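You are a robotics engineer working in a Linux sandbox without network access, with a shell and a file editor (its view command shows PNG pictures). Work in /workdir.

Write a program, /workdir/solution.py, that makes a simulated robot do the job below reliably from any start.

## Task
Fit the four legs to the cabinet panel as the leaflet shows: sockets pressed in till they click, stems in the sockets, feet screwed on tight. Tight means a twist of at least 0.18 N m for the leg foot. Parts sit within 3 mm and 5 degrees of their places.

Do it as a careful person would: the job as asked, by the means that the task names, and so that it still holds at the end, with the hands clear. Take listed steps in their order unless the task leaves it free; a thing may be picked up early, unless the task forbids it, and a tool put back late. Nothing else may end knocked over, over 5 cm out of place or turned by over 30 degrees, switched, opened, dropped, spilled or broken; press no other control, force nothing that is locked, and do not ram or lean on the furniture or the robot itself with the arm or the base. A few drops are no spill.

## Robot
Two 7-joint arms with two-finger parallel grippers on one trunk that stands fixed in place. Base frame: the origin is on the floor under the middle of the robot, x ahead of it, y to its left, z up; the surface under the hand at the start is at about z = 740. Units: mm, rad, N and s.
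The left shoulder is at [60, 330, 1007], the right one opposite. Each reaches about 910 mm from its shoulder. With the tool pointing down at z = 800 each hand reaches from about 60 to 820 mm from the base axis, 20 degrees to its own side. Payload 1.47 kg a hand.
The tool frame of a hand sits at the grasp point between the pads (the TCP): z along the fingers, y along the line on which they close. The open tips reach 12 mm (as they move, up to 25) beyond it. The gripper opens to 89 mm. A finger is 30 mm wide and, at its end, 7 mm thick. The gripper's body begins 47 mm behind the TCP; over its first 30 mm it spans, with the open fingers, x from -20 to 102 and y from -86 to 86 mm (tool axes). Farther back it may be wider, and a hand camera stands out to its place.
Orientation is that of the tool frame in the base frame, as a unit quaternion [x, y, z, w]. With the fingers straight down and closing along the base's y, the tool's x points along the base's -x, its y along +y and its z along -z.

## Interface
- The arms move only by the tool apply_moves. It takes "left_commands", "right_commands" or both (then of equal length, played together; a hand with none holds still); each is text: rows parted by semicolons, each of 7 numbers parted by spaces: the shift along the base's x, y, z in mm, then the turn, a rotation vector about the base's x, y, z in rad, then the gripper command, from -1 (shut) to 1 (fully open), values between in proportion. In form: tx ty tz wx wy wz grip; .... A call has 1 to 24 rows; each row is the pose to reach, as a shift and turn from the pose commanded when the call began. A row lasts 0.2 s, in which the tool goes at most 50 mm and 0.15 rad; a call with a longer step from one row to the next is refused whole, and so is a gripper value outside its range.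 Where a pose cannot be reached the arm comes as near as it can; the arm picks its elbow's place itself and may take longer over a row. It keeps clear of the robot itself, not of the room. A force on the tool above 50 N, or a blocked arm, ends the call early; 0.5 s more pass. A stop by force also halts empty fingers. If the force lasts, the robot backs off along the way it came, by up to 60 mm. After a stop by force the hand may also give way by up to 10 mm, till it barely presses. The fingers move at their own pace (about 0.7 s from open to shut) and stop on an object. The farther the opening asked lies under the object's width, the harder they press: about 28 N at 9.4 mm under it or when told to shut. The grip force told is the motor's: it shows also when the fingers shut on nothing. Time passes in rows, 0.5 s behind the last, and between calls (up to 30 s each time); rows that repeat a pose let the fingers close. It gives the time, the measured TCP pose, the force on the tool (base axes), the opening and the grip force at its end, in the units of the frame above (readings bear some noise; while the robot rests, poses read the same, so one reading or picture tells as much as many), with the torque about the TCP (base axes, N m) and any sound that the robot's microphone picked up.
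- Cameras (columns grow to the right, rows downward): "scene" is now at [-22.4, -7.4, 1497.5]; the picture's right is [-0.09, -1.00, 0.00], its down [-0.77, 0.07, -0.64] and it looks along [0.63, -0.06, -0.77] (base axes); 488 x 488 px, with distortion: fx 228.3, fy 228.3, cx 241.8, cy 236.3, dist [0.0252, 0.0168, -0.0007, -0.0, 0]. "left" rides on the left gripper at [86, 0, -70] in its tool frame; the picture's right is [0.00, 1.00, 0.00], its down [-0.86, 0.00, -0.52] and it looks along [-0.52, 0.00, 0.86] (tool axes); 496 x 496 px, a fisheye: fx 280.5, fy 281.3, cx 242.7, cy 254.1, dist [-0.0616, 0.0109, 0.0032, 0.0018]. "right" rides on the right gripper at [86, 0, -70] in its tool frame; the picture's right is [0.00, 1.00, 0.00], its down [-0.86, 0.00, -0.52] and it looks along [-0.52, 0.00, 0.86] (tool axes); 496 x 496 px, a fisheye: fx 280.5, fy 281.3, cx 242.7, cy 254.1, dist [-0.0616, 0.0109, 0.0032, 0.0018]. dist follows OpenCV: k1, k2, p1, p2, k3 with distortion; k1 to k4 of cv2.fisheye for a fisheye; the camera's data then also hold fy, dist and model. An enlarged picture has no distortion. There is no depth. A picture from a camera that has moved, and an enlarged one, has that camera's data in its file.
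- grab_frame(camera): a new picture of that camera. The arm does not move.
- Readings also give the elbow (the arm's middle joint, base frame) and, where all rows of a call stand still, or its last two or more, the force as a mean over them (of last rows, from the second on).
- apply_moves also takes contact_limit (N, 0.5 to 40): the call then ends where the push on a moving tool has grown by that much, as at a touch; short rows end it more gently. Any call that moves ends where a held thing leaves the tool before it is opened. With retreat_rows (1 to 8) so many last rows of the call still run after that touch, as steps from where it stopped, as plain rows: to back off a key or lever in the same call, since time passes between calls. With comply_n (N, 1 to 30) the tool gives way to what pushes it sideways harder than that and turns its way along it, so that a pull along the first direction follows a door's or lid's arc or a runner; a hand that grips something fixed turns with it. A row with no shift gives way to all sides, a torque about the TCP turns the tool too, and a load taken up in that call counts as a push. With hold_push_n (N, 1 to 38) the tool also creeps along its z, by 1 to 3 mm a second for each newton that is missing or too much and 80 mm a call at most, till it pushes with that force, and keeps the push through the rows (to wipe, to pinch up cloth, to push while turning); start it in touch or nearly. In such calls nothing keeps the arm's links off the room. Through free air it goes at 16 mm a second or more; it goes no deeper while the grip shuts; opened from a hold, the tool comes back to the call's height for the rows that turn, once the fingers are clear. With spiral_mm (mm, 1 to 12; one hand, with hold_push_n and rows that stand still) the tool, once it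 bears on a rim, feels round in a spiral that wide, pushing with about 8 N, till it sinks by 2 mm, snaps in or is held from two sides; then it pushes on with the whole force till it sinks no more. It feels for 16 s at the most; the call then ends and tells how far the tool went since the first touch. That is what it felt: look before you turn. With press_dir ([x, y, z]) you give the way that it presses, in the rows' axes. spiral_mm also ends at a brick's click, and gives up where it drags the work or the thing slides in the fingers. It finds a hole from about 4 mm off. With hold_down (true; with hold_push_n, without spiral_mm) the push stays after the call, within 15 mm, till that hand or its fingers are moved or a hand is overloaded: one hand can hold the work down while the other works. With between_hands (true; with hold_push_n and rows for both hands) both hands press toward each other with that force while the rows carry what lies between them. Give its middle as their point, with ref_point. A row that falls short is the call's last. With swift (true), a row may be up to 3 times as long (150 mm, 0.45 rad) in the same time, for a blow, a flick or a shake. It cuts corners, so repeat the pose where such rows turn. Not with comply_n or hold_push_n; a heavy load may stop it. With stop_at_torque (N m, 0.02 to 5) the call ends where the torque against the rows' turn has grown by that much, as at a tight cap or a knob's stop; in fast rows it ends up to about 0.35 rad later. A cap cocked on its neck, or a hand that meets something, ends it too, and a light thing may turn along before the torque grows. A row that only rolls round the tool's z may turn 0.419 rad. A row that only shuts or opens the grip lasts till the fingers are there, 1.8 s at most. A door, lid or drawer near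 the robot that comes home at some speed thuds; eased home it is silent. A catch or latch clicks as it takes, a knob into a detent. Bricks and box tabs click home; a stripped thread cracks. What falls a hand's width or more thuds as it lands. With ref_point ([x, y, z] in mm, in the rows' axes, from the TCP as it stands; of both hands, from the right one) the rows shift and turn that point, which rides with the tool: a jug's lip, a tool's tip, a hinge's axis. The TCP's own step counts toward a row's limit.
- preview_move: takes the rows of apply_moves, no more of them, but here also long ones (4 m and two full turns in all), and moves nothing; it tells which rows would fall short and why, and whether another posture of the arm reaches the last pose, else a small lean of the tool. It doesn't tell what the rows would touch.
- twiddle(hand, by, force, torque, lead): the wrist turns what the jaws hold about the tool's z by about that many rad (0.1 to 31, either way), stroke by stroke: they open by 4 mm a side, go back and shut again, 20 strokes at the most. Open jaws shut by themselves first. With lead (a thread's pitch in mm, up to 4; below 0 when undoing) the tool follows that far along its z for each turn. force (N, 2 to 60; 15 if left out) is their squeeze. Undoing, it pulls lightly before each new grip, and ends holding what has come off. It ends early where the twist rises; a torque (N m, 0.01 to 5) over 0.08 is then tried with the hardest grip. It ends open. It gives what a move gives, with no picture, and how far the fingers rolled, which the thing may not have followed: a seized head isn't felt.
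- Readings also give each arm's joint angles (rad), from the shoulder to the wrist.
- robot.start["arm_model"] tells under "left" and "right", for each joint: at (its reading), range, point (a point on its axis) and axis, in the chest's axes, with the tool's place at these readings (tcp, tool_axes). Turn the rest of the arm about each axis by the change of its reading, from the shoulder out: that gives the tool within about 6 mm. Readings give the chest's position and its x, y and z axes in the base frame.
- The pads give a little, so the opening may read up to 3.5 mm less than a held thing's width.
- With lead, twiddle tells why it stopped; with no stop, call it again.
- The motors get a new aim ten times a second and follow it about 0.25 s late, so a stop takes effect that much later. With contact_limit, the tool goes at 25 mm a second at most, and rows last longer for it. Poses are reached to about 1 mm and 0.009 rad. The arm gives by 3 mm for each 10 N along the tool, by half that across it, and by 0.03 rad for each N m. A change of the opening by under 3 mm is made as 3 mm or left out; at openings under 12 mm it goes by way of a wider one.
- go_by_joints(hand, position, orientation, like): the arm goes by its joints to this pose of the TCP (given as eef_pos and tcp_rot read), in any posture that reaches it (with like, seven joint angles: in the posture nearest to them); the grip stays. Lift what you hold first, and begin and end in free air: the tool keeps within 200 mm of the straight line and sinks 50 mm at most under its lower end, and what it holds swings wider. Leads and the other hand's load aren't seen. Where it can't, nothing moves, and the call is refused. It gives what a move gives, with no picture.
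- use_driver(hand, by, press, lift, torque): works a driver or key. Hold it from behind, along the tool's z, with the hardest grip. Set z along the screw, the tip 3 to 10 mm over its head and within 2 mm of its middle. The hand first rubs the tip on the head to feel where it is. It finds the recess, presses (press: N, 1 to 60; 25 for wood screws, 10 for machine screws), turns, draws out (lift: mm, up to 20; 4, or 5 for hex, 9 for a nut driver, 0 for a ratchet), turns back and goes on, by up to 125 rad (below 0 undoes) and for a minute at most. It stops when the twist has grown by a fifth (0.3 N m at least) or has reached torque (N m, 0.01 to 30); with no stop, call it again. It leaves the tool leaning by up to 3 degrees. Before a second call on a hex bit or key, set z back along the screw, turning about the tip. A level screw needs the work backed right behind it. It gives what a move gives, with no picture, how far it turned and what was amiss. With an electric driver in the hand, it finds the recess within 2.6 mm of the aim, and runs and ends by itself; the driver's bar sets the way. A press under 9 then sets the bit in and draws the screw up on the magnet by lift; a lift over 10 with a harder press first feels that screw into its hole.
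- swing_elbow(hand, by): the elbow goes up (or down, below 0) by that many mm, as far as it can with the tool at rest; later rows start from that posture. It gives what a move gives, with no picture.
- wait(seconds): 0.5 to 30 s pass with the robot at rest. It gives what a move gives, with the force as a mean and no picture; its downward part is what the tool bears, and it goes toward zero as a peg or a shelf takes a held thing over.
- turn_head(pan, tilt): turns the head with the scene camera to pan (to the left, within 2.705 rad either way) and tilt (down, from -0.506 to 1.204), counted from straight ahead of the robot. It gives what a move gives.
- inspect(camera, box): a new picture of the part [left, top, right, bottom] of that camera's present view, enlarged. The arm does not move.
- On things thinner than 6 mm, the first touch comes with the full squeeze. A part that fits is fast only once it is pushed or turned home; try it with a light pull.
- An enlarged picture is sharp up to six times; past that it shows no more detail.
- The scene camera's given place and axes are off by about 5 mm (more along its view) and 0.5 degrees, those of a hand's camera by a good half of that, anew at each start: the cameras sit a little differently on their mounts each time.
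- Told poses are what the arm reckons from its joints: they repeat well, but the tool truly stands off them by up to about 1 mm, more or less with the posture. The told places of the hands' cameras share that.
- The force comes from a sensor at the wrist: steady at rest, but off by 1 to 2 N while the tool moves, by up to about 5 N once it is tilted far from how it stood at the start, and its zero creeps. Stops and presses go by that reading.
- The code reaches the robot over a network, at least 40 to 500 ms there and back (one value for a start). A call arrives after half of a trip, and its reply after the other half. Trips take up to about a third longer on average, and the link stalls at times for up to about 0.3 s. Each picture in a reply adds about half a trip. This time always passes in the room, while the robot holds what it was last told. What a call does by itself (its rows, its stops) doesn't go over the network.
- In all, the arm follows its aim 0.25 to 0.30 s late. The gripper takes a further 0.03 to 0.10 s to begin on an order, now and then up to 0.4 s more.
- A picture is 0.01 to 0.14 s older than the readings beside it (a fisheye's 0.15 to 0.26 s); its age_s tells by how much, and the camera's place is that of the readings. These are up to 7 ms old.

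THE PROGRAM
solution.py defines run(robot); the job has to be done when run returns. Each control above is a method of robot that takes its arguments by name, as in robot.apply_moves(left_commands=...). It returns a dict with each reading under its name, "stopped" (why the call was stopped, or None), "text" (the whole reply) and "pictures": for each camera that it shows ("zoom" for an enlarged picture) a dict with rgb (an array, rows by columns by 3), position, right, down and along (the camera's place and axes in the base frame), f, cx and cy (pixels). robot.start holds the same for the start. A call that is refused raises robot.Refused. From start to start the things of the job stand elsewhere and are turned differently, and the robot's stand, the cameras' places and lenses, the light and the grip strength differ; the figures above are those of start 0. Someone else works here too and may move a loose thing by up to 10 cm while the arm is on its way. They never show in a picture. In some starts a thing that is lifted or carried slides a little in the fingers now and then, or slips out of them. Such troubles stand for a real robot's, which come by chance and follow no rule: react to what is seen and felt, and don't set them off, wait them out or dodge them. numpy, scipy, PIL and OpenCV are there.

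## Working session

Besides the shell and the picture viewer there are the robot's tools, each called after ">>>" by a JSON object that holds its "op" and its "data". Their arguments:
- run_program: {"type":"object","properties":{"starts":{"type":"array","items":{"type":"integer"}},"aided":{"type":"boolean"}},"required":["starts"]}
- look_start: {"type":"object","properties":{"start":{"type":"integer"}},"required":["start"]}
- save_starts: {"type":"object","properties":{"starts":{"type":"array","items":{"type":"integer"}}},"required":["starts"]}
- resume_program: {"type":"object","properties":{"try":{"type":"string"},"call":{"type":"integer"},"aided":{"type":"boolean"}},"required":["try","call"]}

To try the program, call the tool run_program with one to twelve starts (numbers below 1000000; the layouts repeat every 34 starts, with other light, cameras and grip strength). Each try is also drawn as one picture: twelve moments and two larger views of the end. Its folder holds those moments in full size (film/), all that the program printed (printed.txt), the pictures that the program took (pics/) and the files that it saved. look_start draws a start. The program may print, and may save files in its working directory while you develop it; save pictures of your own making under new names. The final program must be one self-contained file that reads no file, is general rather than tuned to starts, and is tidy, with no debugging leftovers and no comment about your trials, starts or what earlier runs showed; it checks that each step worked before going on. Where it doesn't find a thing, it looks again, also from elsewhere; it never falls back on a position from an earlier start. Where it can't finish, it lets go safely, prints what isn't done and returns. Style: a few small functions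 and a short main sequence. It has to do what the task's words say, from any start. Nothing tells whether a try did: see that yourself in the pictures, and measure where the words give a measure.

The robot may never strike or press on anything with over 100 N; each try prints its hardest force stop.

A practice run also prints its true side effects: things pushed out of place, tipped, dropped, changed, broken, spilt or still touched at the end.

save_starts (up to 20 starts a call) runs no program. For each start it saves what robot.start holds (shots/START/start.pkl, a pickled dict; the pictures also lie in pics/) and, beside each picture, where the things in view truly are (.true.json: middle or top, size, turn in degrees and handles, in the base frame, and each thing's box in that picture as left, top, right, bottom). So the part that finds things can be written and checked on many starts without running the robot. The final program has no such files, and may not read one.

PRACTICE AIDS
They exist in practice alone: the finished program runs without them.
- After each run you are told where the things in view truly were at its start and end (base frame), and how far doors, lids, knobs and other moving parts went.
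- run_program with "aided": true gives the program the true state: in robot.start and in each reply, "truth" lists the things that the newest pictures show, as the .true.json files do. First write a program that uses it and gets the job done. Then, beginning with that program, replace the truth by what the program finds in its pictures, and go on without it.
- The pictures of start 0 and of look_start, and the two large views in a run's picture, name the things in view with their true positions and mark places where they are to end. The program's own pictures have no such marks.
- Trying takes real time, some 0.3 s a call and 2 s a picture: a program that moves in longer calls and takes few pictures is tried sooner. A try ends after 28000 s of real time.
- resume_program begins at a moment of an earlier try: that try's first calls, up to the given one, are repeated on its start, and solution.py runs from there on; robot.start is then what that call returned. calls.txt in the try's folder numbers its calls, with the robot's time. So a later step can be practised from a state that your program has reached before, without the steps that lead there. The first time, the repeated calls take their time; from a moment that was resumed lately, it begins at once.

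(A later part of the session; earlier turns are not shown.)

View /workdir/tmp/m.png

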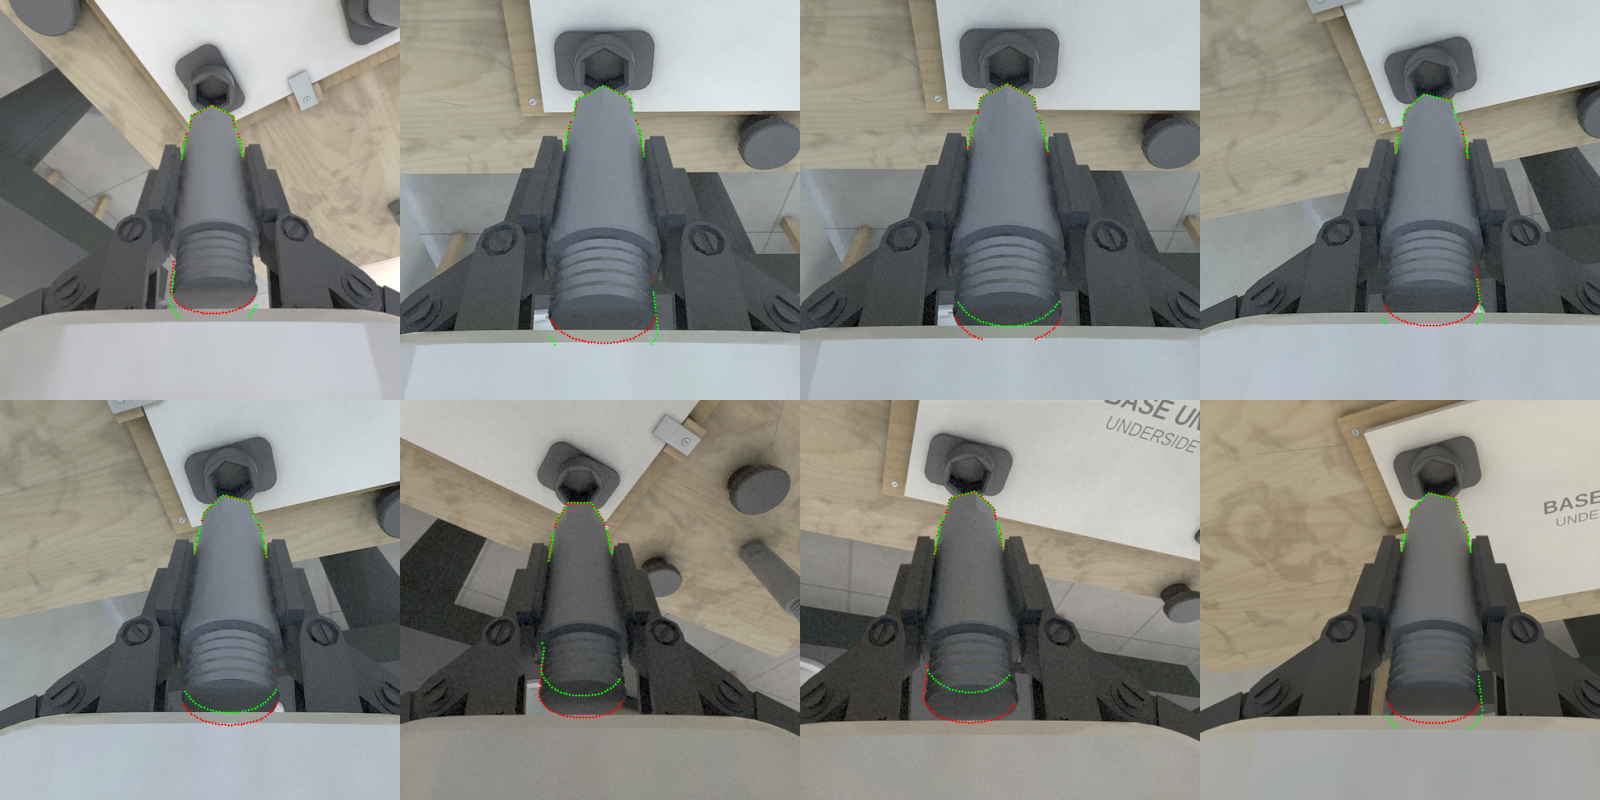

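```bash
cd /workdir && ls && cat mk.sh && wc -l a_geo.py b_vis.py c_hand.py d_job.py z_dev.py && cat a_geo.py
```

```text
a_geo.py
b_vis.py
body.py
c_hand.py
cal0.py
core.py
d_job.py
dat.py
dbg.py
det.py
dev.py
helpers.py
lay.py
lg.sh
lib0.py
mk.sh
mont.py
off.py
old
pics
runs
shots
solution.py
start0
t1.py
t2.py
t3.py
t4.py
t5.py
t6.py
t7.py
t8.py
tmp
vis.py
z_dev.py
#!/bin/sh
# mk.sh: dev build (with optional extra file); mk.sh final: the clean program
if [ "$1" = final ]; then cat a_geo.py b_vis.py c_hand.py d_job.py | grep -v '# DEV$' > solution.py
else cat a_geo.py b_vis.py c_hand.py d_job.py z_dev.py $1 > solution.py; fi
python3 -c "import ast;ast.parse(open('solution.py').read())" && wc -l solution.py
  143 a_geo.py
  344 b_vis.py
  177 c_hand.py
  522 d_job.py
   70 z_dev.py
 1256 total
"""Fits four legs (socket, stem, screwed foot) to the cabinet panel. Units: mm, rad, N."""
from collections import namedtuple
from itertools import combinations, permutations, product

import cv2
import numpy as np
from scipy.optimize import least_squares
from scipy.spatial.distance import cdist
from scipy.spatial.transform import Rotation

TABLE = 740.0
PANEL = TABLE + 30.0
UP = np.array([0.0, 0.0, 1.0])


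class Trouble(Exception):
    """A step did not work."""


# ---------------------------------------------------------------- geometry

def turn(vector):
    return Rotation.from_rotvec(vector).as_matrix()


def about_z(angle):
    return turn(UP * angle)


def wrap(angle, period=2 * np.pi):
    return (angle + period / 2) % period - period / 2


def heading(vector):
    return np.arctan2(vector[1], vector[0])


def frame(position=(0, 0, 0), rotation=np.eye(3)):
    pose = np.eye(4)
    pose[:3, :3], pose[:3, 3] = rotation, position
    return pose


def place(pose, points):
    return np.asarray(points, float) @ pose[:3, :3].T + pose[:3, 3]


def local(pose, points):
    return (np.asarray(points, float) - pose[:3, 3]) @ pose[:3, :3]


def raised(pose, by):
    return frame(UP * by) @ pose


def tool_axes(yaw, pitch=0.0):
    """Fingers down and closing level; pitch swings the fingertips toward the camera's side."""
    return about_z(yaw) @ turn([0, pitch, 0]) @ np.diag([-1.0, 1.0, -1.0])


def box(low, high):
    return np.array(list(product(*zip(low, high))), float)


def bounds(points, margin=0.0):
    return box(points.min(0) - margin, points.max(0) + margin)


def distance_to(corners, points):
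    """How far points lie outside a box."""
    over = np.abs(points - corners.mean(0)) - np.ptp(corners, axis=0) / 2
    return np.linalg.norm(np.maximum(over, 0), axis=-1) + np.minimum(over.max(-1), 0)


def ring(radius, count=40, phase=0.0):
    angles = phase + np.arange(count) * 2 * np.pi / count
    return radius * np.c_[np.cos(angles), np.sin(angles)]


def prism(outline, *levels):
    return np.vstack([np.c_[outline, np.full(len(outline), z)] for z in levels])


def rounded(half_x, half_y, radius):
    corner = ring(radius, 32, np.pi / 32)
    return corner + np.sign(corner) * [half_x - radius, half_y - radius]


def filled(body):
    """Points in and on an upright prism."""
    low, high = body[:, 2].min(), body[:, 2].max()
    outline = body[body[:, 2] == low, :2]
    return prism(np.vstack([outline[::2], outline[::4] / 2]), *np.linspace(low, high, int((high - low) / 9) + 2))


# ---------------------------------------------------------------- the things of the job

# In the panel's frame: origin in the middle of its upper face, y along its length.
CORNERS = np.array([[x, y, 0.0] for x in (75, -75) for y in (140, -140)])
HOLES = np.array([corner + [0, y, 0] for corner in CORNERS for y in (0, -26, 26)])
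SLAB = box([-120, -190, -18], [120, 190, 0])
FIXTURE = [SLAB, box([-140, -215, -30], [140, 215, -18]), box([-15, 170, -18], [15, 220, 8]), box([-15, -220, -18], [15, -170, 8])]
FIXTURE_EDGES = np.vstack([np.linspace(a, b, 70) for solid in FIXTURE for a, b in combinations(solid[1::2], 2)])
BENCH = box([-212, -615, -30], [440, 615, -30])

# In each thing's own frame, origin at its base: convex bodies for its outline, and points to keep clear of.
SHAPES = {
    "socket": [np.vstack([prism(rounded(36, 23, 12), 11, 14.5), prism(rounded(35.5, 22.5, 11.5), 15)]),
               np.vstack([prism(ring(21), 15, 34.4), prism(ring(20.4), 35)]), prism(ring(9), 0, 11),
               prism(ring(3.5, 12) + [26, 0], 1, 11), prism(ring(3.5, 12) - [26, 0], 1, 11)],
    "stem": [prism(ring(16.15, 6, np.pi / 6), 0, 20.7), prism(ring(17), 20.7, 84.4),
             np.vstack([prism(ring(13.75), 84.4, 98.5), prism(ring(12.3), 100)])],
    "foot": [prism(ring(18.2), 0, 18.7), np.vstack([prism(ring(26.2), 18.7, 27.7), prism(ring(24.2), 30)])],
    "leaflet": [box([-210, -1, 0], [210, 1, 297])],
}
CLOUDS = {kind: np.vstack([filled(body) for body in shape]) for kind, shape in SHAPES.items()}
CLOUDS["leaflet"] = prism(np.linspace([-210, 0], [210, 0], 36), *range(0, 298, 11))
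HEIGHT = {kind: np.vstack(shape)[:, 2].max() for kind, shape in SHAPES.items()}
SYMMETRY = {"socket": np.pi, "stem": np.pi / 3, "foot": 1e-6}
SEAT = {"socket": -10, "stem": 5, "foot": 90}  # height of a fitted part's base over the panel, in the leaflet's order
DEPTH = {"socket": 10, "stem": 20, "foot": 15}  # how far a part goes in


class Part:
    def __init__(self, kind, pose):
        self.kind, self.pose = kind, pose
        self.sure = False  # whether its pose is known well enough to plan a grip

    @property
    def bodies(self):
        return [place(self.pose, body) for body in SHAPES[self.kind]]

    @property
    def points(self):
        return place(self.pose, CLOUDS[self.kind])

    @property
    def middle(self):
        return place(self.pose, UP * HEIGHT[self.kind] / 2)

    @property
    def upright(self):
        return self.pose[2, 2] > 0.995
```

```bash
cd /workdir && cat b_vis.py
```

```text
# ---------------------------------------------------------------- cameras

class View:
    """A pinhole picture with the pose of its camera."""

    def __init__(self, image, pose, focus, centre):
        self.image, self.pose, self.focus, self.centre = image, pose, focus, np.array(centre)

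    def pixels(self, points):
        points = local(self.pose, points)
        return self.centre + self.focus * points[..., :2] / np.maximum(points[..., 2:], 1.0)

    def on_level(self, pixels, z):
        flat = (np.asarray(pixels, float) - self.centre) / self.focus
        ray = flat @ self.pose[:3, :2].T + self.pose[:3, 2]
        return self.pose[:3, 3] + ray * (z - self.pose[2, 3]) / np.minimum(ray[..., 2:], -1e-3)

    def inset(self, pixels):
        """How far pixels lie inside the picture's border."""
        return np.minimum(pixels, np.array(self.image.shape[1::-1]) - 1 - pixels).min(-1)

    def sample(self, pixels):
        pixels = pixels.astype(np.float32)
        return cv2.remap(self.image, pixels[..., 0], pixels[..., 1], cv2.INTER_LINEAR)

    def grid(self):
        return np.dstack(np.indices(self.image.shape[:2])[::-1])

    def from_above(self, middle, half, step):
        """The same picture as if the camera looked straight down at a rectangle round middle."""
        eye = self.pose[:3, 3]
        size = (2 * np.array(half) / step).astype(int)
        centre = (size - 1) / 2 + (middle[:2] - eye[:2]) / step
        axes = np.array([[0.0, -1, 0], [-1, 0, 0], [0, 0, -1]])
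        flat = View(np.zeros(size), frame(eye, axes), (eye[2] - middle[2]) / step, centre[::-1])
        flat.image = self.sample(self.pixels(flat.on_level(flat.grid(), middle[2])))
        return flat


def camera_pose(picture):
    axes = np.array([picture["right"], picture["down"], picture["along"]]).T
    return frame(picture["position"], Rotation.from_matrix(axes).as_matrix())


class Camera:
    def __init__(self, robot, name):
        self.robot, self.name, self.lens = robot, name, robot.start["pictures"][name]
        self.mount_error = np.eye(4)

    def raw_pixels(self, pose, points):
        """Where points show in the camera's own, distorted picture."""
        points, k = local(pose, points), self.lens["dist"]
        across = np.hypot(points[:, 0], points[:, 1]) + 1e-9
        angle = np.arctan2(across, points[:, 2])
        if self.lens["model"] == "fisheye":
            radius = angle * np.polyval([k[3], k[2], k[1], k[0], 1], angle ** 2)
        else:
            radius = np.tan(np.minimum(angle, 1.0))
            radius = radius * np.polyval([k[1], k[0], 1], radius ** 2)
        return [self.lens["cx"], self.lens["cy"]] + self.lens["f"] * points[:, :2] * (radius / across)[:, None]

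    def picture(self, pose, points):
        """An enlarged picture that holds the points."""
        size = len(self.lens["rgb"])
        pixels = np.clip(self.raw_pixels(pose @ self.mount_error, points), 0, size - 1)
        middle, half = (pixels.max(0) + pixels.min(0)) / 2, max(np.ptp(pixels, axis=0).max() / 2, size / 12)
        corners = [int(edge) for edge in np.clip(np.r_[middle - half, middle + half], 0, size - 1)]
        shot = self.robot.inspect(camera=self.name, box=corners)["pictures"]["zoom"]
        return View(shot["rgb"].astype(np.float32), camera_pose(shot) @ self.mount_error, shot["f"], [shot["cx"], shot["cy"]])


# ---------------------------------------------------------------- the panel's holes

def holes_in(view, middle, half, step):
    """Centres and radii (x, y, r) of the round dark spots on the panel's level."""
    flat = view.from_above(middle, half, step)
    grey = cv2.GaussianBlur(flat.image.mean(2), (0, 0), 0.7)
    white = cv2.morphologyEx(grey, cv2.MORPH_CLOSE, np.ones((2 * int(14 / step) + 1,) * 2, np.uint8))
    dark = (grey < 0.74 * white) & (white > 0.75 * np.percentile(white, 95))
    found = []
    for contour in cv2.findContours(dark.astype(np.uint8), cv2.RETR_LIST, cv2.CHAIN_APPROX_NONE)[0]:
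        if len(contour) * step > 15:
            points = flat.on_level(contour[:, 0], PANEL)[:, :2]
            x, y, _ = np.linalg.lstsq(np.c_[2 * points, np.ones(len(points))], (points ** 2).sum(1), rcond=None)[0]
            radii = np.hypot(*(points - [x, y]).T)
            if radii.std() < 0.1 + 0.45 * step + 0.02 * radii.mean() and 3 < radii.mean() < 12:
                found.append([x, y, radii.mean()])
    return np.array(found).reshape(-1, 3)


def panel_from(spots):
    """The panel's pose, if enough of the spots lie as its holes do."""
    best, most = None, 6
    for (a, b), (c, d) in product(permutations(spots[spots[:, 2] > 7, :2], 2), combinations(CORNERS, 2)):
        axes = about_z(heading(b - a) - heading(d - c))
        pose = frame([*(a + b) / 2, PANEL] - axes @ (c + d) / 2, axes)
        count = (cdist(place(pose, HOLES)[:, :2], spots[:, :2]).min(1) < 9).sum()
        if count > most and axes[0, 0] > 0:
            best, most = pose, count
    return best


def match_holes(spots, panel):
    """The spots that are holes of the panel, on its level, and those holes' numbers."""
    holes = place(panel, HOLES)[:, :2]
    shifts = [spot - hole for spot in spots[spots[:, 2] > 7, :2] for hole in holes[::3] if np.hypot(*(spot - hole)) < 40]
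    if not shifts:
        return np.zeros((0, 3)), np.zeros(0, int)
    apart = cdist(spots[:, :2] - np.median(shifts, axis=0), holes)
    near = apart.min(1) < 7
    return np.c_[spots[near, :2], np.full(near.sum(), PANEL)], apart.argmin(1)[near]


def calibrate(camera, views, panel, leeway, step):
    """Finds how a camera sits off its told pose from the panel's holes; returns the panel's pose, refined within leeway."""
    sightings = [(view, *match_holes(holes_in(view, panel[:3, 3], (150, 220), step), panel)) for view in views]
    if sum(len(numbers) for _, _, numbers in sightings) < 3 + 3 * len(views):
        raise Trouble(f"the {camera.name} camera sees too few of the panel's holes")

    def poses(values):
        return frame(values[:3], turn(values[3:6])), panel @ frame([*values[6:8], 0], about_z(values[8]))

    def misses(values):
        error, moved = poses(values)
        apart = [View(None, view.pose @ error, view.focus, view.centre).on_level(view.pixels(spots), PANEL) - place(moved, HOLES[numbers])
                 for view, spots, numbers in sightings]
        return np.r_[np.vstack(apart).ravel() / step, values / [8, 8, 8, 0.012, 0.012, 0.012, leeway, leeway, leeway / 300]]

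    fit = least_squares(misses, np.zeros(9), loss="soft_l1", x_scale="jac")
    log("calibrate", camera.name, [len(n) for _, _, n in sightings], fit.x[:3], np.degrees(fit.x[3:6]), poses(fit.x)[1][:3, 3], "rms %.2f" % (step * fit.fun[:-9].std()))  # DEV
    error, moved = poses(fit.x)
    camera.mount_error = camera.mount_error @ error
    return moved


# ---------------------------------------------------------------- fitting an outline

def hull_of(view, points):
    """The points that outline a convex body in a picture, and their pixels."""
    pixels = view.pixels(points)
    order = cv2.convexHull(pixels.astype(np.float32), clockwise=False, returnPoints=False)[:, 0]
    return points[order], pixels[order]


def outward(corners):
    """The normals and lengths of a polygon's sides."""
    along = np.roll(corners, -1, 0) - corners
    length = np.linalg.norm(along, axis=1) + 1e-9
    return np.c_[along[:, 1], -along[:, 0]] / length[:, None], length


def within(corners, pixels, margin):
    normals = outward(corners)[0]
    return (pixels @ normals.T - (corners * normals).sum(1)).max(1) < margin


def silhouette(view, bodies, covers, spacing=4.0):
    """Points along the visible outline of convex bodies, and their outward normals in the picture."""
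    hulls = [hull_of(view, body) for body in [*bodies, *covers]]
    found = []
    for points, corners in hulls[:len(bodies)]:
        normals, length = outward(corners)
        ends = np.cumsum(length)
        at = np.arange(spacing / 2, ends[-1], spacing)
        edge = np.searchsorted(ends, at)
        back = ((ends[edge] - at) / length[edge])[:, None]
        samples = points[edge] * back + np.roll(points, -1, 0)[edge] * (1 - back)
        pixels = view.pixels(samples)
        hidden = [within(other, pixels, 1.5) for _, other in hulls if other is not corners]
        found.append(np.c_[samples, normals[edge]][~np.any([view.inset(pixels) < 4, *hidden], axis=0)])
    return np.hsplit(np.vstack(found), [3])


def edges_near(view, pixels, normals, reach):
    """How far along each normal the likeliest edge lies (pixels), and its contrast."""
    steps = np.arange(-np.ceil(reach) - 2, np.ceil(reach) + 2.1, 0.5)
    sideways = normals[:, None, ::-1] * [1, -1]
    line = pixels[:, None] + normals[:, None] * steps[:, None]
    colour = sum(view.sample(line + sideways * k) for k in (-1.5, 0, 1.5)) / 3 + 20
    slope, between = colour[:, 4:] - colour[:, :-4], colour[:, 2:-2]
    tint = slope - slope.mean(2, keepdims=True) * between / between.mean(2, keepdims=True)
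    contrast = np.hypot(slope.mean(2), 2.5 * np.linalg.norm(tint, axis=2)) / np.median(between.mean(2), axis=1, keepdims=True)
    steps = steps[2:-2]
    peak = (contrast[:, 1:-1] >= contrast[:, :-2]) & (contrast[:, 1:-1] > contrast[:, 2:])
    best = (contrast[:, 1:-1] * peak * np.exp(-(steps[1:-1] / reach) ** 2)).argmax(1) + 1
    before, top, after = (contrast[np.arange(len(best)), best + k] for k in (-1, 0, 1))
    return steps[best] + np.clip(0.25 * (before - after) / np.minimum(before + after - 2 * top, -1e-6), -0.25, 0.25), top


def outline_misses(view, covers, part, axes, window):
    """For each point of an outline: its way to an edge, that edge's contrast, and how the six moves of the part shift it."""
    points, normals = silhouette(view, part.bodies, covers)
    if len(points) < 12:
        return np.zeros((12, 8))
    pixels = view.pixels(points)
    moves = [*axes.T, *(np.cross(axis, points - part.middle) for axis in axes.T)]
    slopes = [((view.pixels(points + 0.01 * move) - pixels) * normals).sum(1) * 100 for move in moves]
    return np.transpose([*edges_near(view, pixels, normals, window), *slopes])


def fit_outline(sights, part, freedom, reach=5.0, axes=np.eye(3)):
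    """Moves a part onto the edges in pictures, each given with the bodies that cover some of it.

    Freedom is its leeway along the axes (mm) and about them (rad). Returns the moved part and the share of its outline on edges."""
    freedom, total = np.array(freedom) + 1e-6, np.zeros(6)
    scale = np.mean([view.focus / max(local(view.pose, part.middle)[2], 50) for view, _ in sights])
    for window in np.geomspace(reach * scale, 2.5, 9):
        rows = np.vstack([outline_misses(view, covers, part, axes, window) for view, covers in sights])
        miss, contrast, slopes, step = rows[:, 0], rows[:, 1], rows[:, 2:], np.zeros(6)
        for spread in (window / 2, window / 4, window / 4, window / 4):
            weight = np.minimum(contrast / 0.2, 1) / (1 + ((miss - slopes @ step) / spread) ** 2) ** 2 / spread ** 2 / 4
            step = np.linalg.solve(slopes.T * weight @ slopes + np.diag(freedom ** -2), slopes.T * weight @ miss - total / freedom ** 2)
        total += step
        part = Part(part.kind, frame(part.middle + axes @ step[:3], turn(axes @ step[3:])) @ frame(-part.middle) @ part.pose)
    return part, np.mean((np.abs(miss - slopes @ step) < 0.7 + 0.2 * scale) & (contrast > 0.06))


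def best_fit(sights, guesses, freedom, reach, axes=np.eye(3)):
    """The best of the fits that begin at the guesses and, for a stem, at each turn of its hexagon."""
    part, share = max((fit_outline(sights, guess, freedom, reach, axes) for guess in guesses), key=lambda fit: fit[1])
    turned = [Part(part.kind, part.pose @ frame(rotation=about_z(angle))) for angle in (0.26, 0.52, 0.79) if part.kind == "stem"]
    return max([(part, share)] + [fit_outline(sights, other, freedom, 2, axes) for other in turned], key=lambda fit: fit[1])


# ---------------------------------------------------------------- finding the loose parts

STEP = 1.25  # mm a pixel in a plan of the bench
TIPS = {"socket": [(0, 0), (180, 0), (38, 0), (96, 0), (127, 90)], "stem": [(0, 0), (90, 0), (180, 0)], "foot": [(0, 0), (180, 0), (67, 0), (90, 0)]}
LEVEL = [10, 10, 0, 0, 0, 0.2]  # the leeway of a part that stands on something level
ANYHOW = [10, 10, 10, 0.2, 0.2, 0.2]


def ways_to_rest(kind):
    """Groups of like orientations in which a part can rest: tipped over one of its sides, then turned about the vertical."""
    for tip, side in TIPS[kind]:
        tipped = turn([np.radians(tip), 0, 0]) @ about_z(np.radians(side))
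        for first in (0, 180) if tip % 180 else (0,):
            yield [about_z(np.radians(first + yaw)) @ tipped for yaw in (range(0, 180, 15) if tip % 180 or kind == "socket" else [0])]


def beyond_panel(panel, point):
    """How far outside the panel's edge a point lies."""
    return (np.abs(local(panel, point)[:2]) - SLAB[-1, :2]).max()


def covers_of(view, part, panel, others):
    """The bodies that may hide some of a part or merge with it."""
    near = [other for other in others if other is not part and np.linalg.norm(other.middle - part.middle) < 260]
    behind = beyond_panel(panel, part.middle) > 0 and (part.middle - view.pose[:3, 3])[:2] @ (part.middle - panel[:3, 3])[:2] > 0
    return [body for other in near for body in other.bodies[:3]] + [place(panel, SLAB)] * int(behind)


def paint(view, bodies, grow=0):
    mask = np.zeros(view.image.shape[:2], np.uint8)
    for body in bodies:
        cv2.fillConvexPoly(mask, np.round(hull_of(view, body)[1] * 16).astype(np.int32), 1, shift=4)
    return cv2.dilate(mask, np.ones((2 * grow + 1,) * 2, np.uint8)) > 0


def mosaic(views, panel):
    """Pictures from one place joined into a plan of the bench, in which wood is grey of level 100."""
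    bench = place(panel, BENCH)
    total, weights = 0.0, 1e-6
    for view in views:
        plan = view.from_above(bench.mean(0), np.ptp(bench, axis=0)[:2] / 2 + 15, STEP)
        weight = np.maximum(view.inset(view.pixels(plan.on_level(plan.grid(), TABLE))), 0)[..., None]
        colours = plan.image[(weight[..., 0] > 0) & paint(plan, [bench])] + 4
        tint = colours[:, 2] / colours[:, 0]
        wood = np.median(colours[tint < 1.15 * np.percentile(tint, 20)], axis=0)
        total, weights = total + weight * (plan.image + 4) * 100 / wood, weights + weight
    plan.image = np.where(weights > 1e-3, total / weights, 100).astype(np.float32)
    return plan


def not_wood(plan):
    """Where a plan is off the wood's colour, and its brightness."""
    colour = cv2.GaussianBlur(plan.image, (0, 0), 0.8)
    light = colour.mean(2)
    return (colour[..., 2] > 1.14 * colour[..., 0]) | (light < 42), light


def plastic_in(plan, panel, leaflet, known=()):
    """How much each pixel speaks for a further part; before the panel and the leaflet, a part is the darker."""
    foreign, light = not_wood(plan)
    pale, white = paint(plan, [place(panel, SLAB), *leaflet.bodies], 2), cv2.morphologyEx(light, cv2.MORPH_CLOSE, np.ones((75, 75), np.uint8))
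    evidence = np.where(foreign & (light < np.where(pale, 0.85 * white, 135)), 1.0, np.where(pale, -0.3, -2.0))
    return evidence * (paint(plan, [place(panel, BENCH)]) & ~paint(plan, [body for part in known for body in part.bodies], 2))


def resting(kind, axes, pixel, view, panel):
    """A part with these axes at rest on the bench or the panel, with its middle at a pixel."""
    middle = axes[:, 2] * HEIGHT[kind] / 2
    rise = middle[2] - (np.vstack(SHAPES[kind]) @ axes[2]).min()
    level = PANEL if beyond_panel(panel, view.on_level(pixel, PANEL + rise)) < 0 else TABLE
    return Part(kind, frame(view.on_level(pixel, level + rise) - middle, axes))


def best_match(plan, panel, evidence, spot, kind, orientations):
    """The resting part that covers a spot and most of the evidence round it, and that evidence."""
    half, matches = int(max(HEIGHT[kind], 60) / STEP), []
    window = View(np.zeros((2 * half + 1,) * 2), plan.pose, plan.focus, plan.centre - spot + half)
    around = cv2.getRectSubPix(evidence.astype(np.float32), (4 * half + 1,) * 2, tuple(map(float, spot)))
    for axes in orientations:
        stencil = paint(window, resting(kind, axes, spot, plan, panel).bodies).astype(np.float32)
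        _, gain, _, at = cv2.minMaxLoc(cv2.matchTemplate(around, stencil, cv2.TM_CCORR) * stencil[::-1, ::-1])
        matches.append((resting(kind, axes, spot + at - half, plan, panel), gain))
    return max(matches, key=lambda match: match[1])


def find_leaflet(plan, panel):
    foreign, light = not_wood(plan)
    evidence = np.where(foreign, light > 75, -1) * (paint(plan, [place(panel, BENCH)]) & ~paint(plan, [place(panel, SLAB)]))
    leaning = [about_z(np.radians(yaw)) @ turn([np.radians(25), 0, 0]) for yaw in range(60, 121, 4)]
    leaflet = best_match(plan, panel, evidence, plan.pixels(place(panel, [300, 0, 100])), "leaflet", leaning)[0]
    return fit_outline([(plan, [])], leaflet, LEVEL, 10)[0]


def guesses_at(plan, panel, evidence, spot, kinds):
    """The resting parts that could be the plastic at a spot."""
    matches = [best_match(plan, panel, evidence, spot, kind, group) for kind in kinds for group in ways_to_rest(kind)]
    return [guess for guess, gain in matches if gain > max([250] + [0.6 * other for _, other in matches])]


def find_parts(plan, panel, leaflet, known, least_share):
    """Explains the plastic in a plan, from the camera outward, by parts of the kinds of which fewer than four are known."""
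    kinds = [kind for kind in SEAT if sum(part.kind == kind for part in known) < 4]
    evidence, grid, found = plastic_in(plan, panel, leaflet, known), plan.grid(), []
    untried = (cv2.blur(1.0 * (evidence > 0), (13, 13)) > 0.9) & ~paint(plan, leaflet.bodies)
    while untried.any():
        spot = grid[untried][np.linalg.norm(grid[untried] - plan.centre, axis=1).argmin()]
        untried[untried] = np.linalg.norm(grid[untried] - spot, axis=1) > 15 / STEP
        fits = [fit_outline([(plan, covers_of(plan, guess, panel, known + found))], guess, LEVEL) for guess in guesses_at(plan, panel, evidence, spot, kinds)]
        scored = [(evidence[paint(plan, part.bodies)].sum() * share ** 2 * (1.25 if part.upright else 1), share, part)
                  for part, share in fits if share > least_share]
        score, share, part = max(scored, key=lambda each: each[0], default=(0, 0, None))
        if score > 700 * least_share ** 2:
            part.sure = part.upright and share > 0.8 and not known
            part.note = f"{score:.0f}/{share:.2f}"  # DEV
            found.append(part)
            evidence[paint(plan, part.bodies)] = 0
            untried &= ~paint(plan, part.bodies, 4)
    return found
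```

```bash
cd /workdir && cat c_hand.py
```

```text
# ---------------------------------------------------------------- a hand

BODY = [box([-40, -86, -130], [40, 86, -47]), box([0, -30, -130], [110, 30, -47]), box([-55, -55, -300], [55, 55, -130])]


def tip_reach(gap):
    """How far the fingertips reach beyond the TCP."""
    return 25.5 - 13.5 * (max(gap, 0) / 89) ** 2.5


def fingers(gap, opening):
    """The room that the fingers and their links take between two openings, as boxes in the tool's frame."""
    tip = tip_reach(gap)
    return [box([-half, side * gap / 2, low], [half, side * (opening / 2 + thick), high])
            for half, thick, low, high in ((15, 8, tip - 9, tip), (15, 14, -15, tip - 9), (19, 42, -47, -15)) for side in (1, -1)]


class Hand:
    def __init__(self, robot, name):
        self.robot, self.name, self.side = robot, name, 1 if name == "left" else -1
        self.reading, self.opening = robot.start, 89.0
        self.shoulder = np.add(robot.start["chest position"], robot.start["arm_model"][name]["point"][0])
        self.camera = Camera(robot, name)
        self.camera_seat = np.linalg.inv(self.pose) @ camera_pose(self.camera.lens)
        self.load, self.grasp = None, None  # the held part, in the tool's frame, and how it was gripped

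    def read(self, what):
        return np.array(self.reading[f"{self.name}_{what}"])

    @property
    def pose(self):
        return frame(self.read("eef_pos"), Rotation.from_quat(self.read("tcp_rot")).as_matrix())

    @property
    def held(self):
        return Part(self.load.kind, self.pose @ self.load.pose)

    @property
    def holding(self):
        return self.read("grip_force") > 8 and self.read("finger_gap") > 20

    @property
    def covers(self):
        """What the hand hides from its own camera."""
        gap = self.read("finger_gap")
        return [place(self.pose, body) for body in fingers(gap, gap) + [box([-20, -40, -60], [19, 40, -47])]]

    @property
    def parked(self):
        return self.pose[0, 3] < 230

    @property
    def roll(self):
        """The last joint's angle, counted about the tool's z."""
        return -self.side * self.read("joint angles")[6]

    def roll_at(self, pose):
        """About the roll that a pose needs."""
        return -heading(-local(pose, self.shoulder))

    def wrist_at(self, pose):
        """Where the forearm ends, in the tool's frame."""
        return about_z(-self.roll_at(pose)) @ [-76, 0, 0] - UP * 247

    def slack(self, pose):
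        """How much of the arm's length a pose leaves to spare."""
        return 648.8 - np.linalg.norm(local(pose, self.shoulder) - self.wrist_at(pose))

    def boxes(self, pose, gap, opening):
        """The room that the hand and wrist take at a pose, in the tool's frame."""
        return fingers(gap, opening) + BODY + [bounds(self.wrist_at(pose)[None], 55)]

    def reaches(self, pose):
        """Whether the arm can take a pose and lift from it, with the tool not nearly in line with the forearm."""
        outward = pose[:2, 2] @ (pose[:2, 3] - self.shoulder[:2]) / np.linalg.norm(pose[:2, 3] - self.shoulder[:2])
        slack = min(self.slack(pose), self.slack(raised(pose, 50)))
        return slack > 10 and abs(self.roll_at(pose)) < 2.8 and (outward < 0.35 or (slack < 45 and outward < 0.7))

    def within_reach(self, pose):
        """The pose, leaned away from the shoulder as far as the arm's length calls for."""
        away = np.cross(pose[:3, 3] - self.shoulder, UP)
        leaned = (frame(pose[:3, 3], turn(away / np.linalg.norm(away) * lean) @ pose[:3, :3]) for lean in np.arange(0, 0.7, 0.01))
        return next((option for option in leaned if self.slack(option) > 8), pose)

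    def play(self, poses, **options):
        """Goes through the poses, a row each; tells whether nothing stopped it."""
        base, grip = self.pose, np.clip(self.opening / 44.5 - 1, -1, 1)
        for first in range(0, len(poses), 24):
            rows = [[*(pose - base)[:3, 3], *Rotation.from_matrix(pose[:3, :3] @ base[:3, :3].T).as_rotvec(), grip]
                    for pose in poses[first:first + 24]]
            text = ";".join(" ".join(f"{value:.4f}" for value in row) for row in rows)
            try:
                self.reading = self.robot.apply_moves(**{self.name + "_commands": text}, **options)
            except self.robot.Refused as refusal:
                raise Trouble(f"a move of the {self.name} hand was refused: {refusal}")
            show(self, f"play {len(rows)} {options or ''}", quiet=not options)  # DEV
            if self.reading["stopped"]:
                return False
            base = poses[first + len(rows) - 1]
        return True

    def path(self, start, goal, step):
        """Rows that ease from start to goal by step mm at the most, rolling the way that the last joint allows."""
        shift, change = (goal - start)[:3, 3], start[:3, :3].T @ goal[:3, :3]
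        roll = np.arctan2(change[1, 0] - change[0, 1], change[0, 0] + change[1, 1])
        swing = Rotation.from_matrix(change @ about_z(-roll)).as_rotvec()
        if abs(roll) > 0.5:
            wanted = self.roll_at(goal) - self.roll
            roll = wanted + wrap(roll - wanted)
        rows = max(np.linalg.norm(shift) / step, np.hypot(np.linalg.norm(swing), roll) / 0.115)
        count = int(rows) + 2 if rows > 0.15 else 1
        steps = np.minimum(np.minimum(np.arange(1, count + 1), np.arange(count, 0, -1)), 2)
        return [frame(start[:3, 3] + shift * s, start[:3, :3] @ turn(swing * s) @ about_z(roll * s)) for s in np.cumsum(steps) / steps.sum()]

    def follow(self, rows, **options):
        """Goes through rows that lead through free air."""
        if not self.play(rows, **options):
            raise Trouble(f"the {self.name} hand was stopped: {self.reading['stopped']}")
        if np.abs((self.pose - rows[-1]) * [60, 60, 60, 1]).max() > 12:
            raise Trouble(f"the {self.name} hand fell short of its aim")

    def move(self, *stops, step=20):
        stops = [self.pose, *stops]
        self.follow([row for start, goal in zip(stops, stops[1:]) for row in self.path(start, goal, step)])

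    def creep(self, goal):
        """Goes to a pose among things, ready to stop at a touch, and makes good what is left of the way."""
        self.follow(self.path(self.pose, goal, 10), contact_limit=8)
        self.move(goal)

    def lifted(self, pose, height):
        return self.within_reach(raised(pose, max(height - pose[2, 3], 0)))

    def swing(self, goal, height):
        """Goes up to a height, then by the joints to a pose, which it takes with the elbow up."""
        if self.pose[2, 3] < height - 3:
            self.move(self.lifted(self.pose, height), step=40)
        like = [-self.side * heading(goal[:3, 3] - self.shoulder), 0.3, 0, 1.6, 0, 1.2, -self.side * self.roll_at(goal)]
        try:
            self.reading = self.robot.go_by_joints(hand=self.name, position=goal[:3, 3].tolist(), like=like,
                                                   orientation=Rotation.from_matrix(goal[:3, :3]).as_quat().tolist())
            show(self, "swing", quiet=True)  # DEV
        except self.robot.Refused:
            log("REFUSED swing")  # DEV
            self.move(goal, step=40)

    def travel(self, goal, height):
        """Goes up to a height, across and down to the goal."""
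        if self.parked or abs(self.read("joint angles")[2]) > 0.3:
            self.swing(self.lifted(goal, height + 40), height + 40)
            self.move(goal, step=30)
        else:
            self.move(self.lifted(self.pose, height), self.lifted(goal, height), goal, step=40)

    def park(self):
        """Goes out to the side, clear of the bench and of the scene camera's view."""
        if not self.parked:
            self.swing(frame([200, 620 * self.side, 1030], tool_axes(2.2 * self.side)), 975)

    def grip(self, opening):
        self.opening = opening
        self.play([self.pose])

    def press(self, force, seconds, **options):
        """Pushes along the fingers, giving way sideways."""
        return self.play([self.pose] * round(seconds * 5), hold_push_n=force, **(options or {"comply_n": 1.5}))

    def spin(self, angle, step, **options):
        """Turns about the tool's z, by step a row at the most."""
        angles = np.linspace(0, angle, int(abs(angle) / step) + 2)[1:]
        return self.play([self.pose @ frame(rotation=about_z(each)) for each in angles], **options)

    def look(self, points):
        self.reading = self.robot.wait(seconds=0.8)
        return self.camera.picture(self.pose @ self.camera_seat, points)
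```

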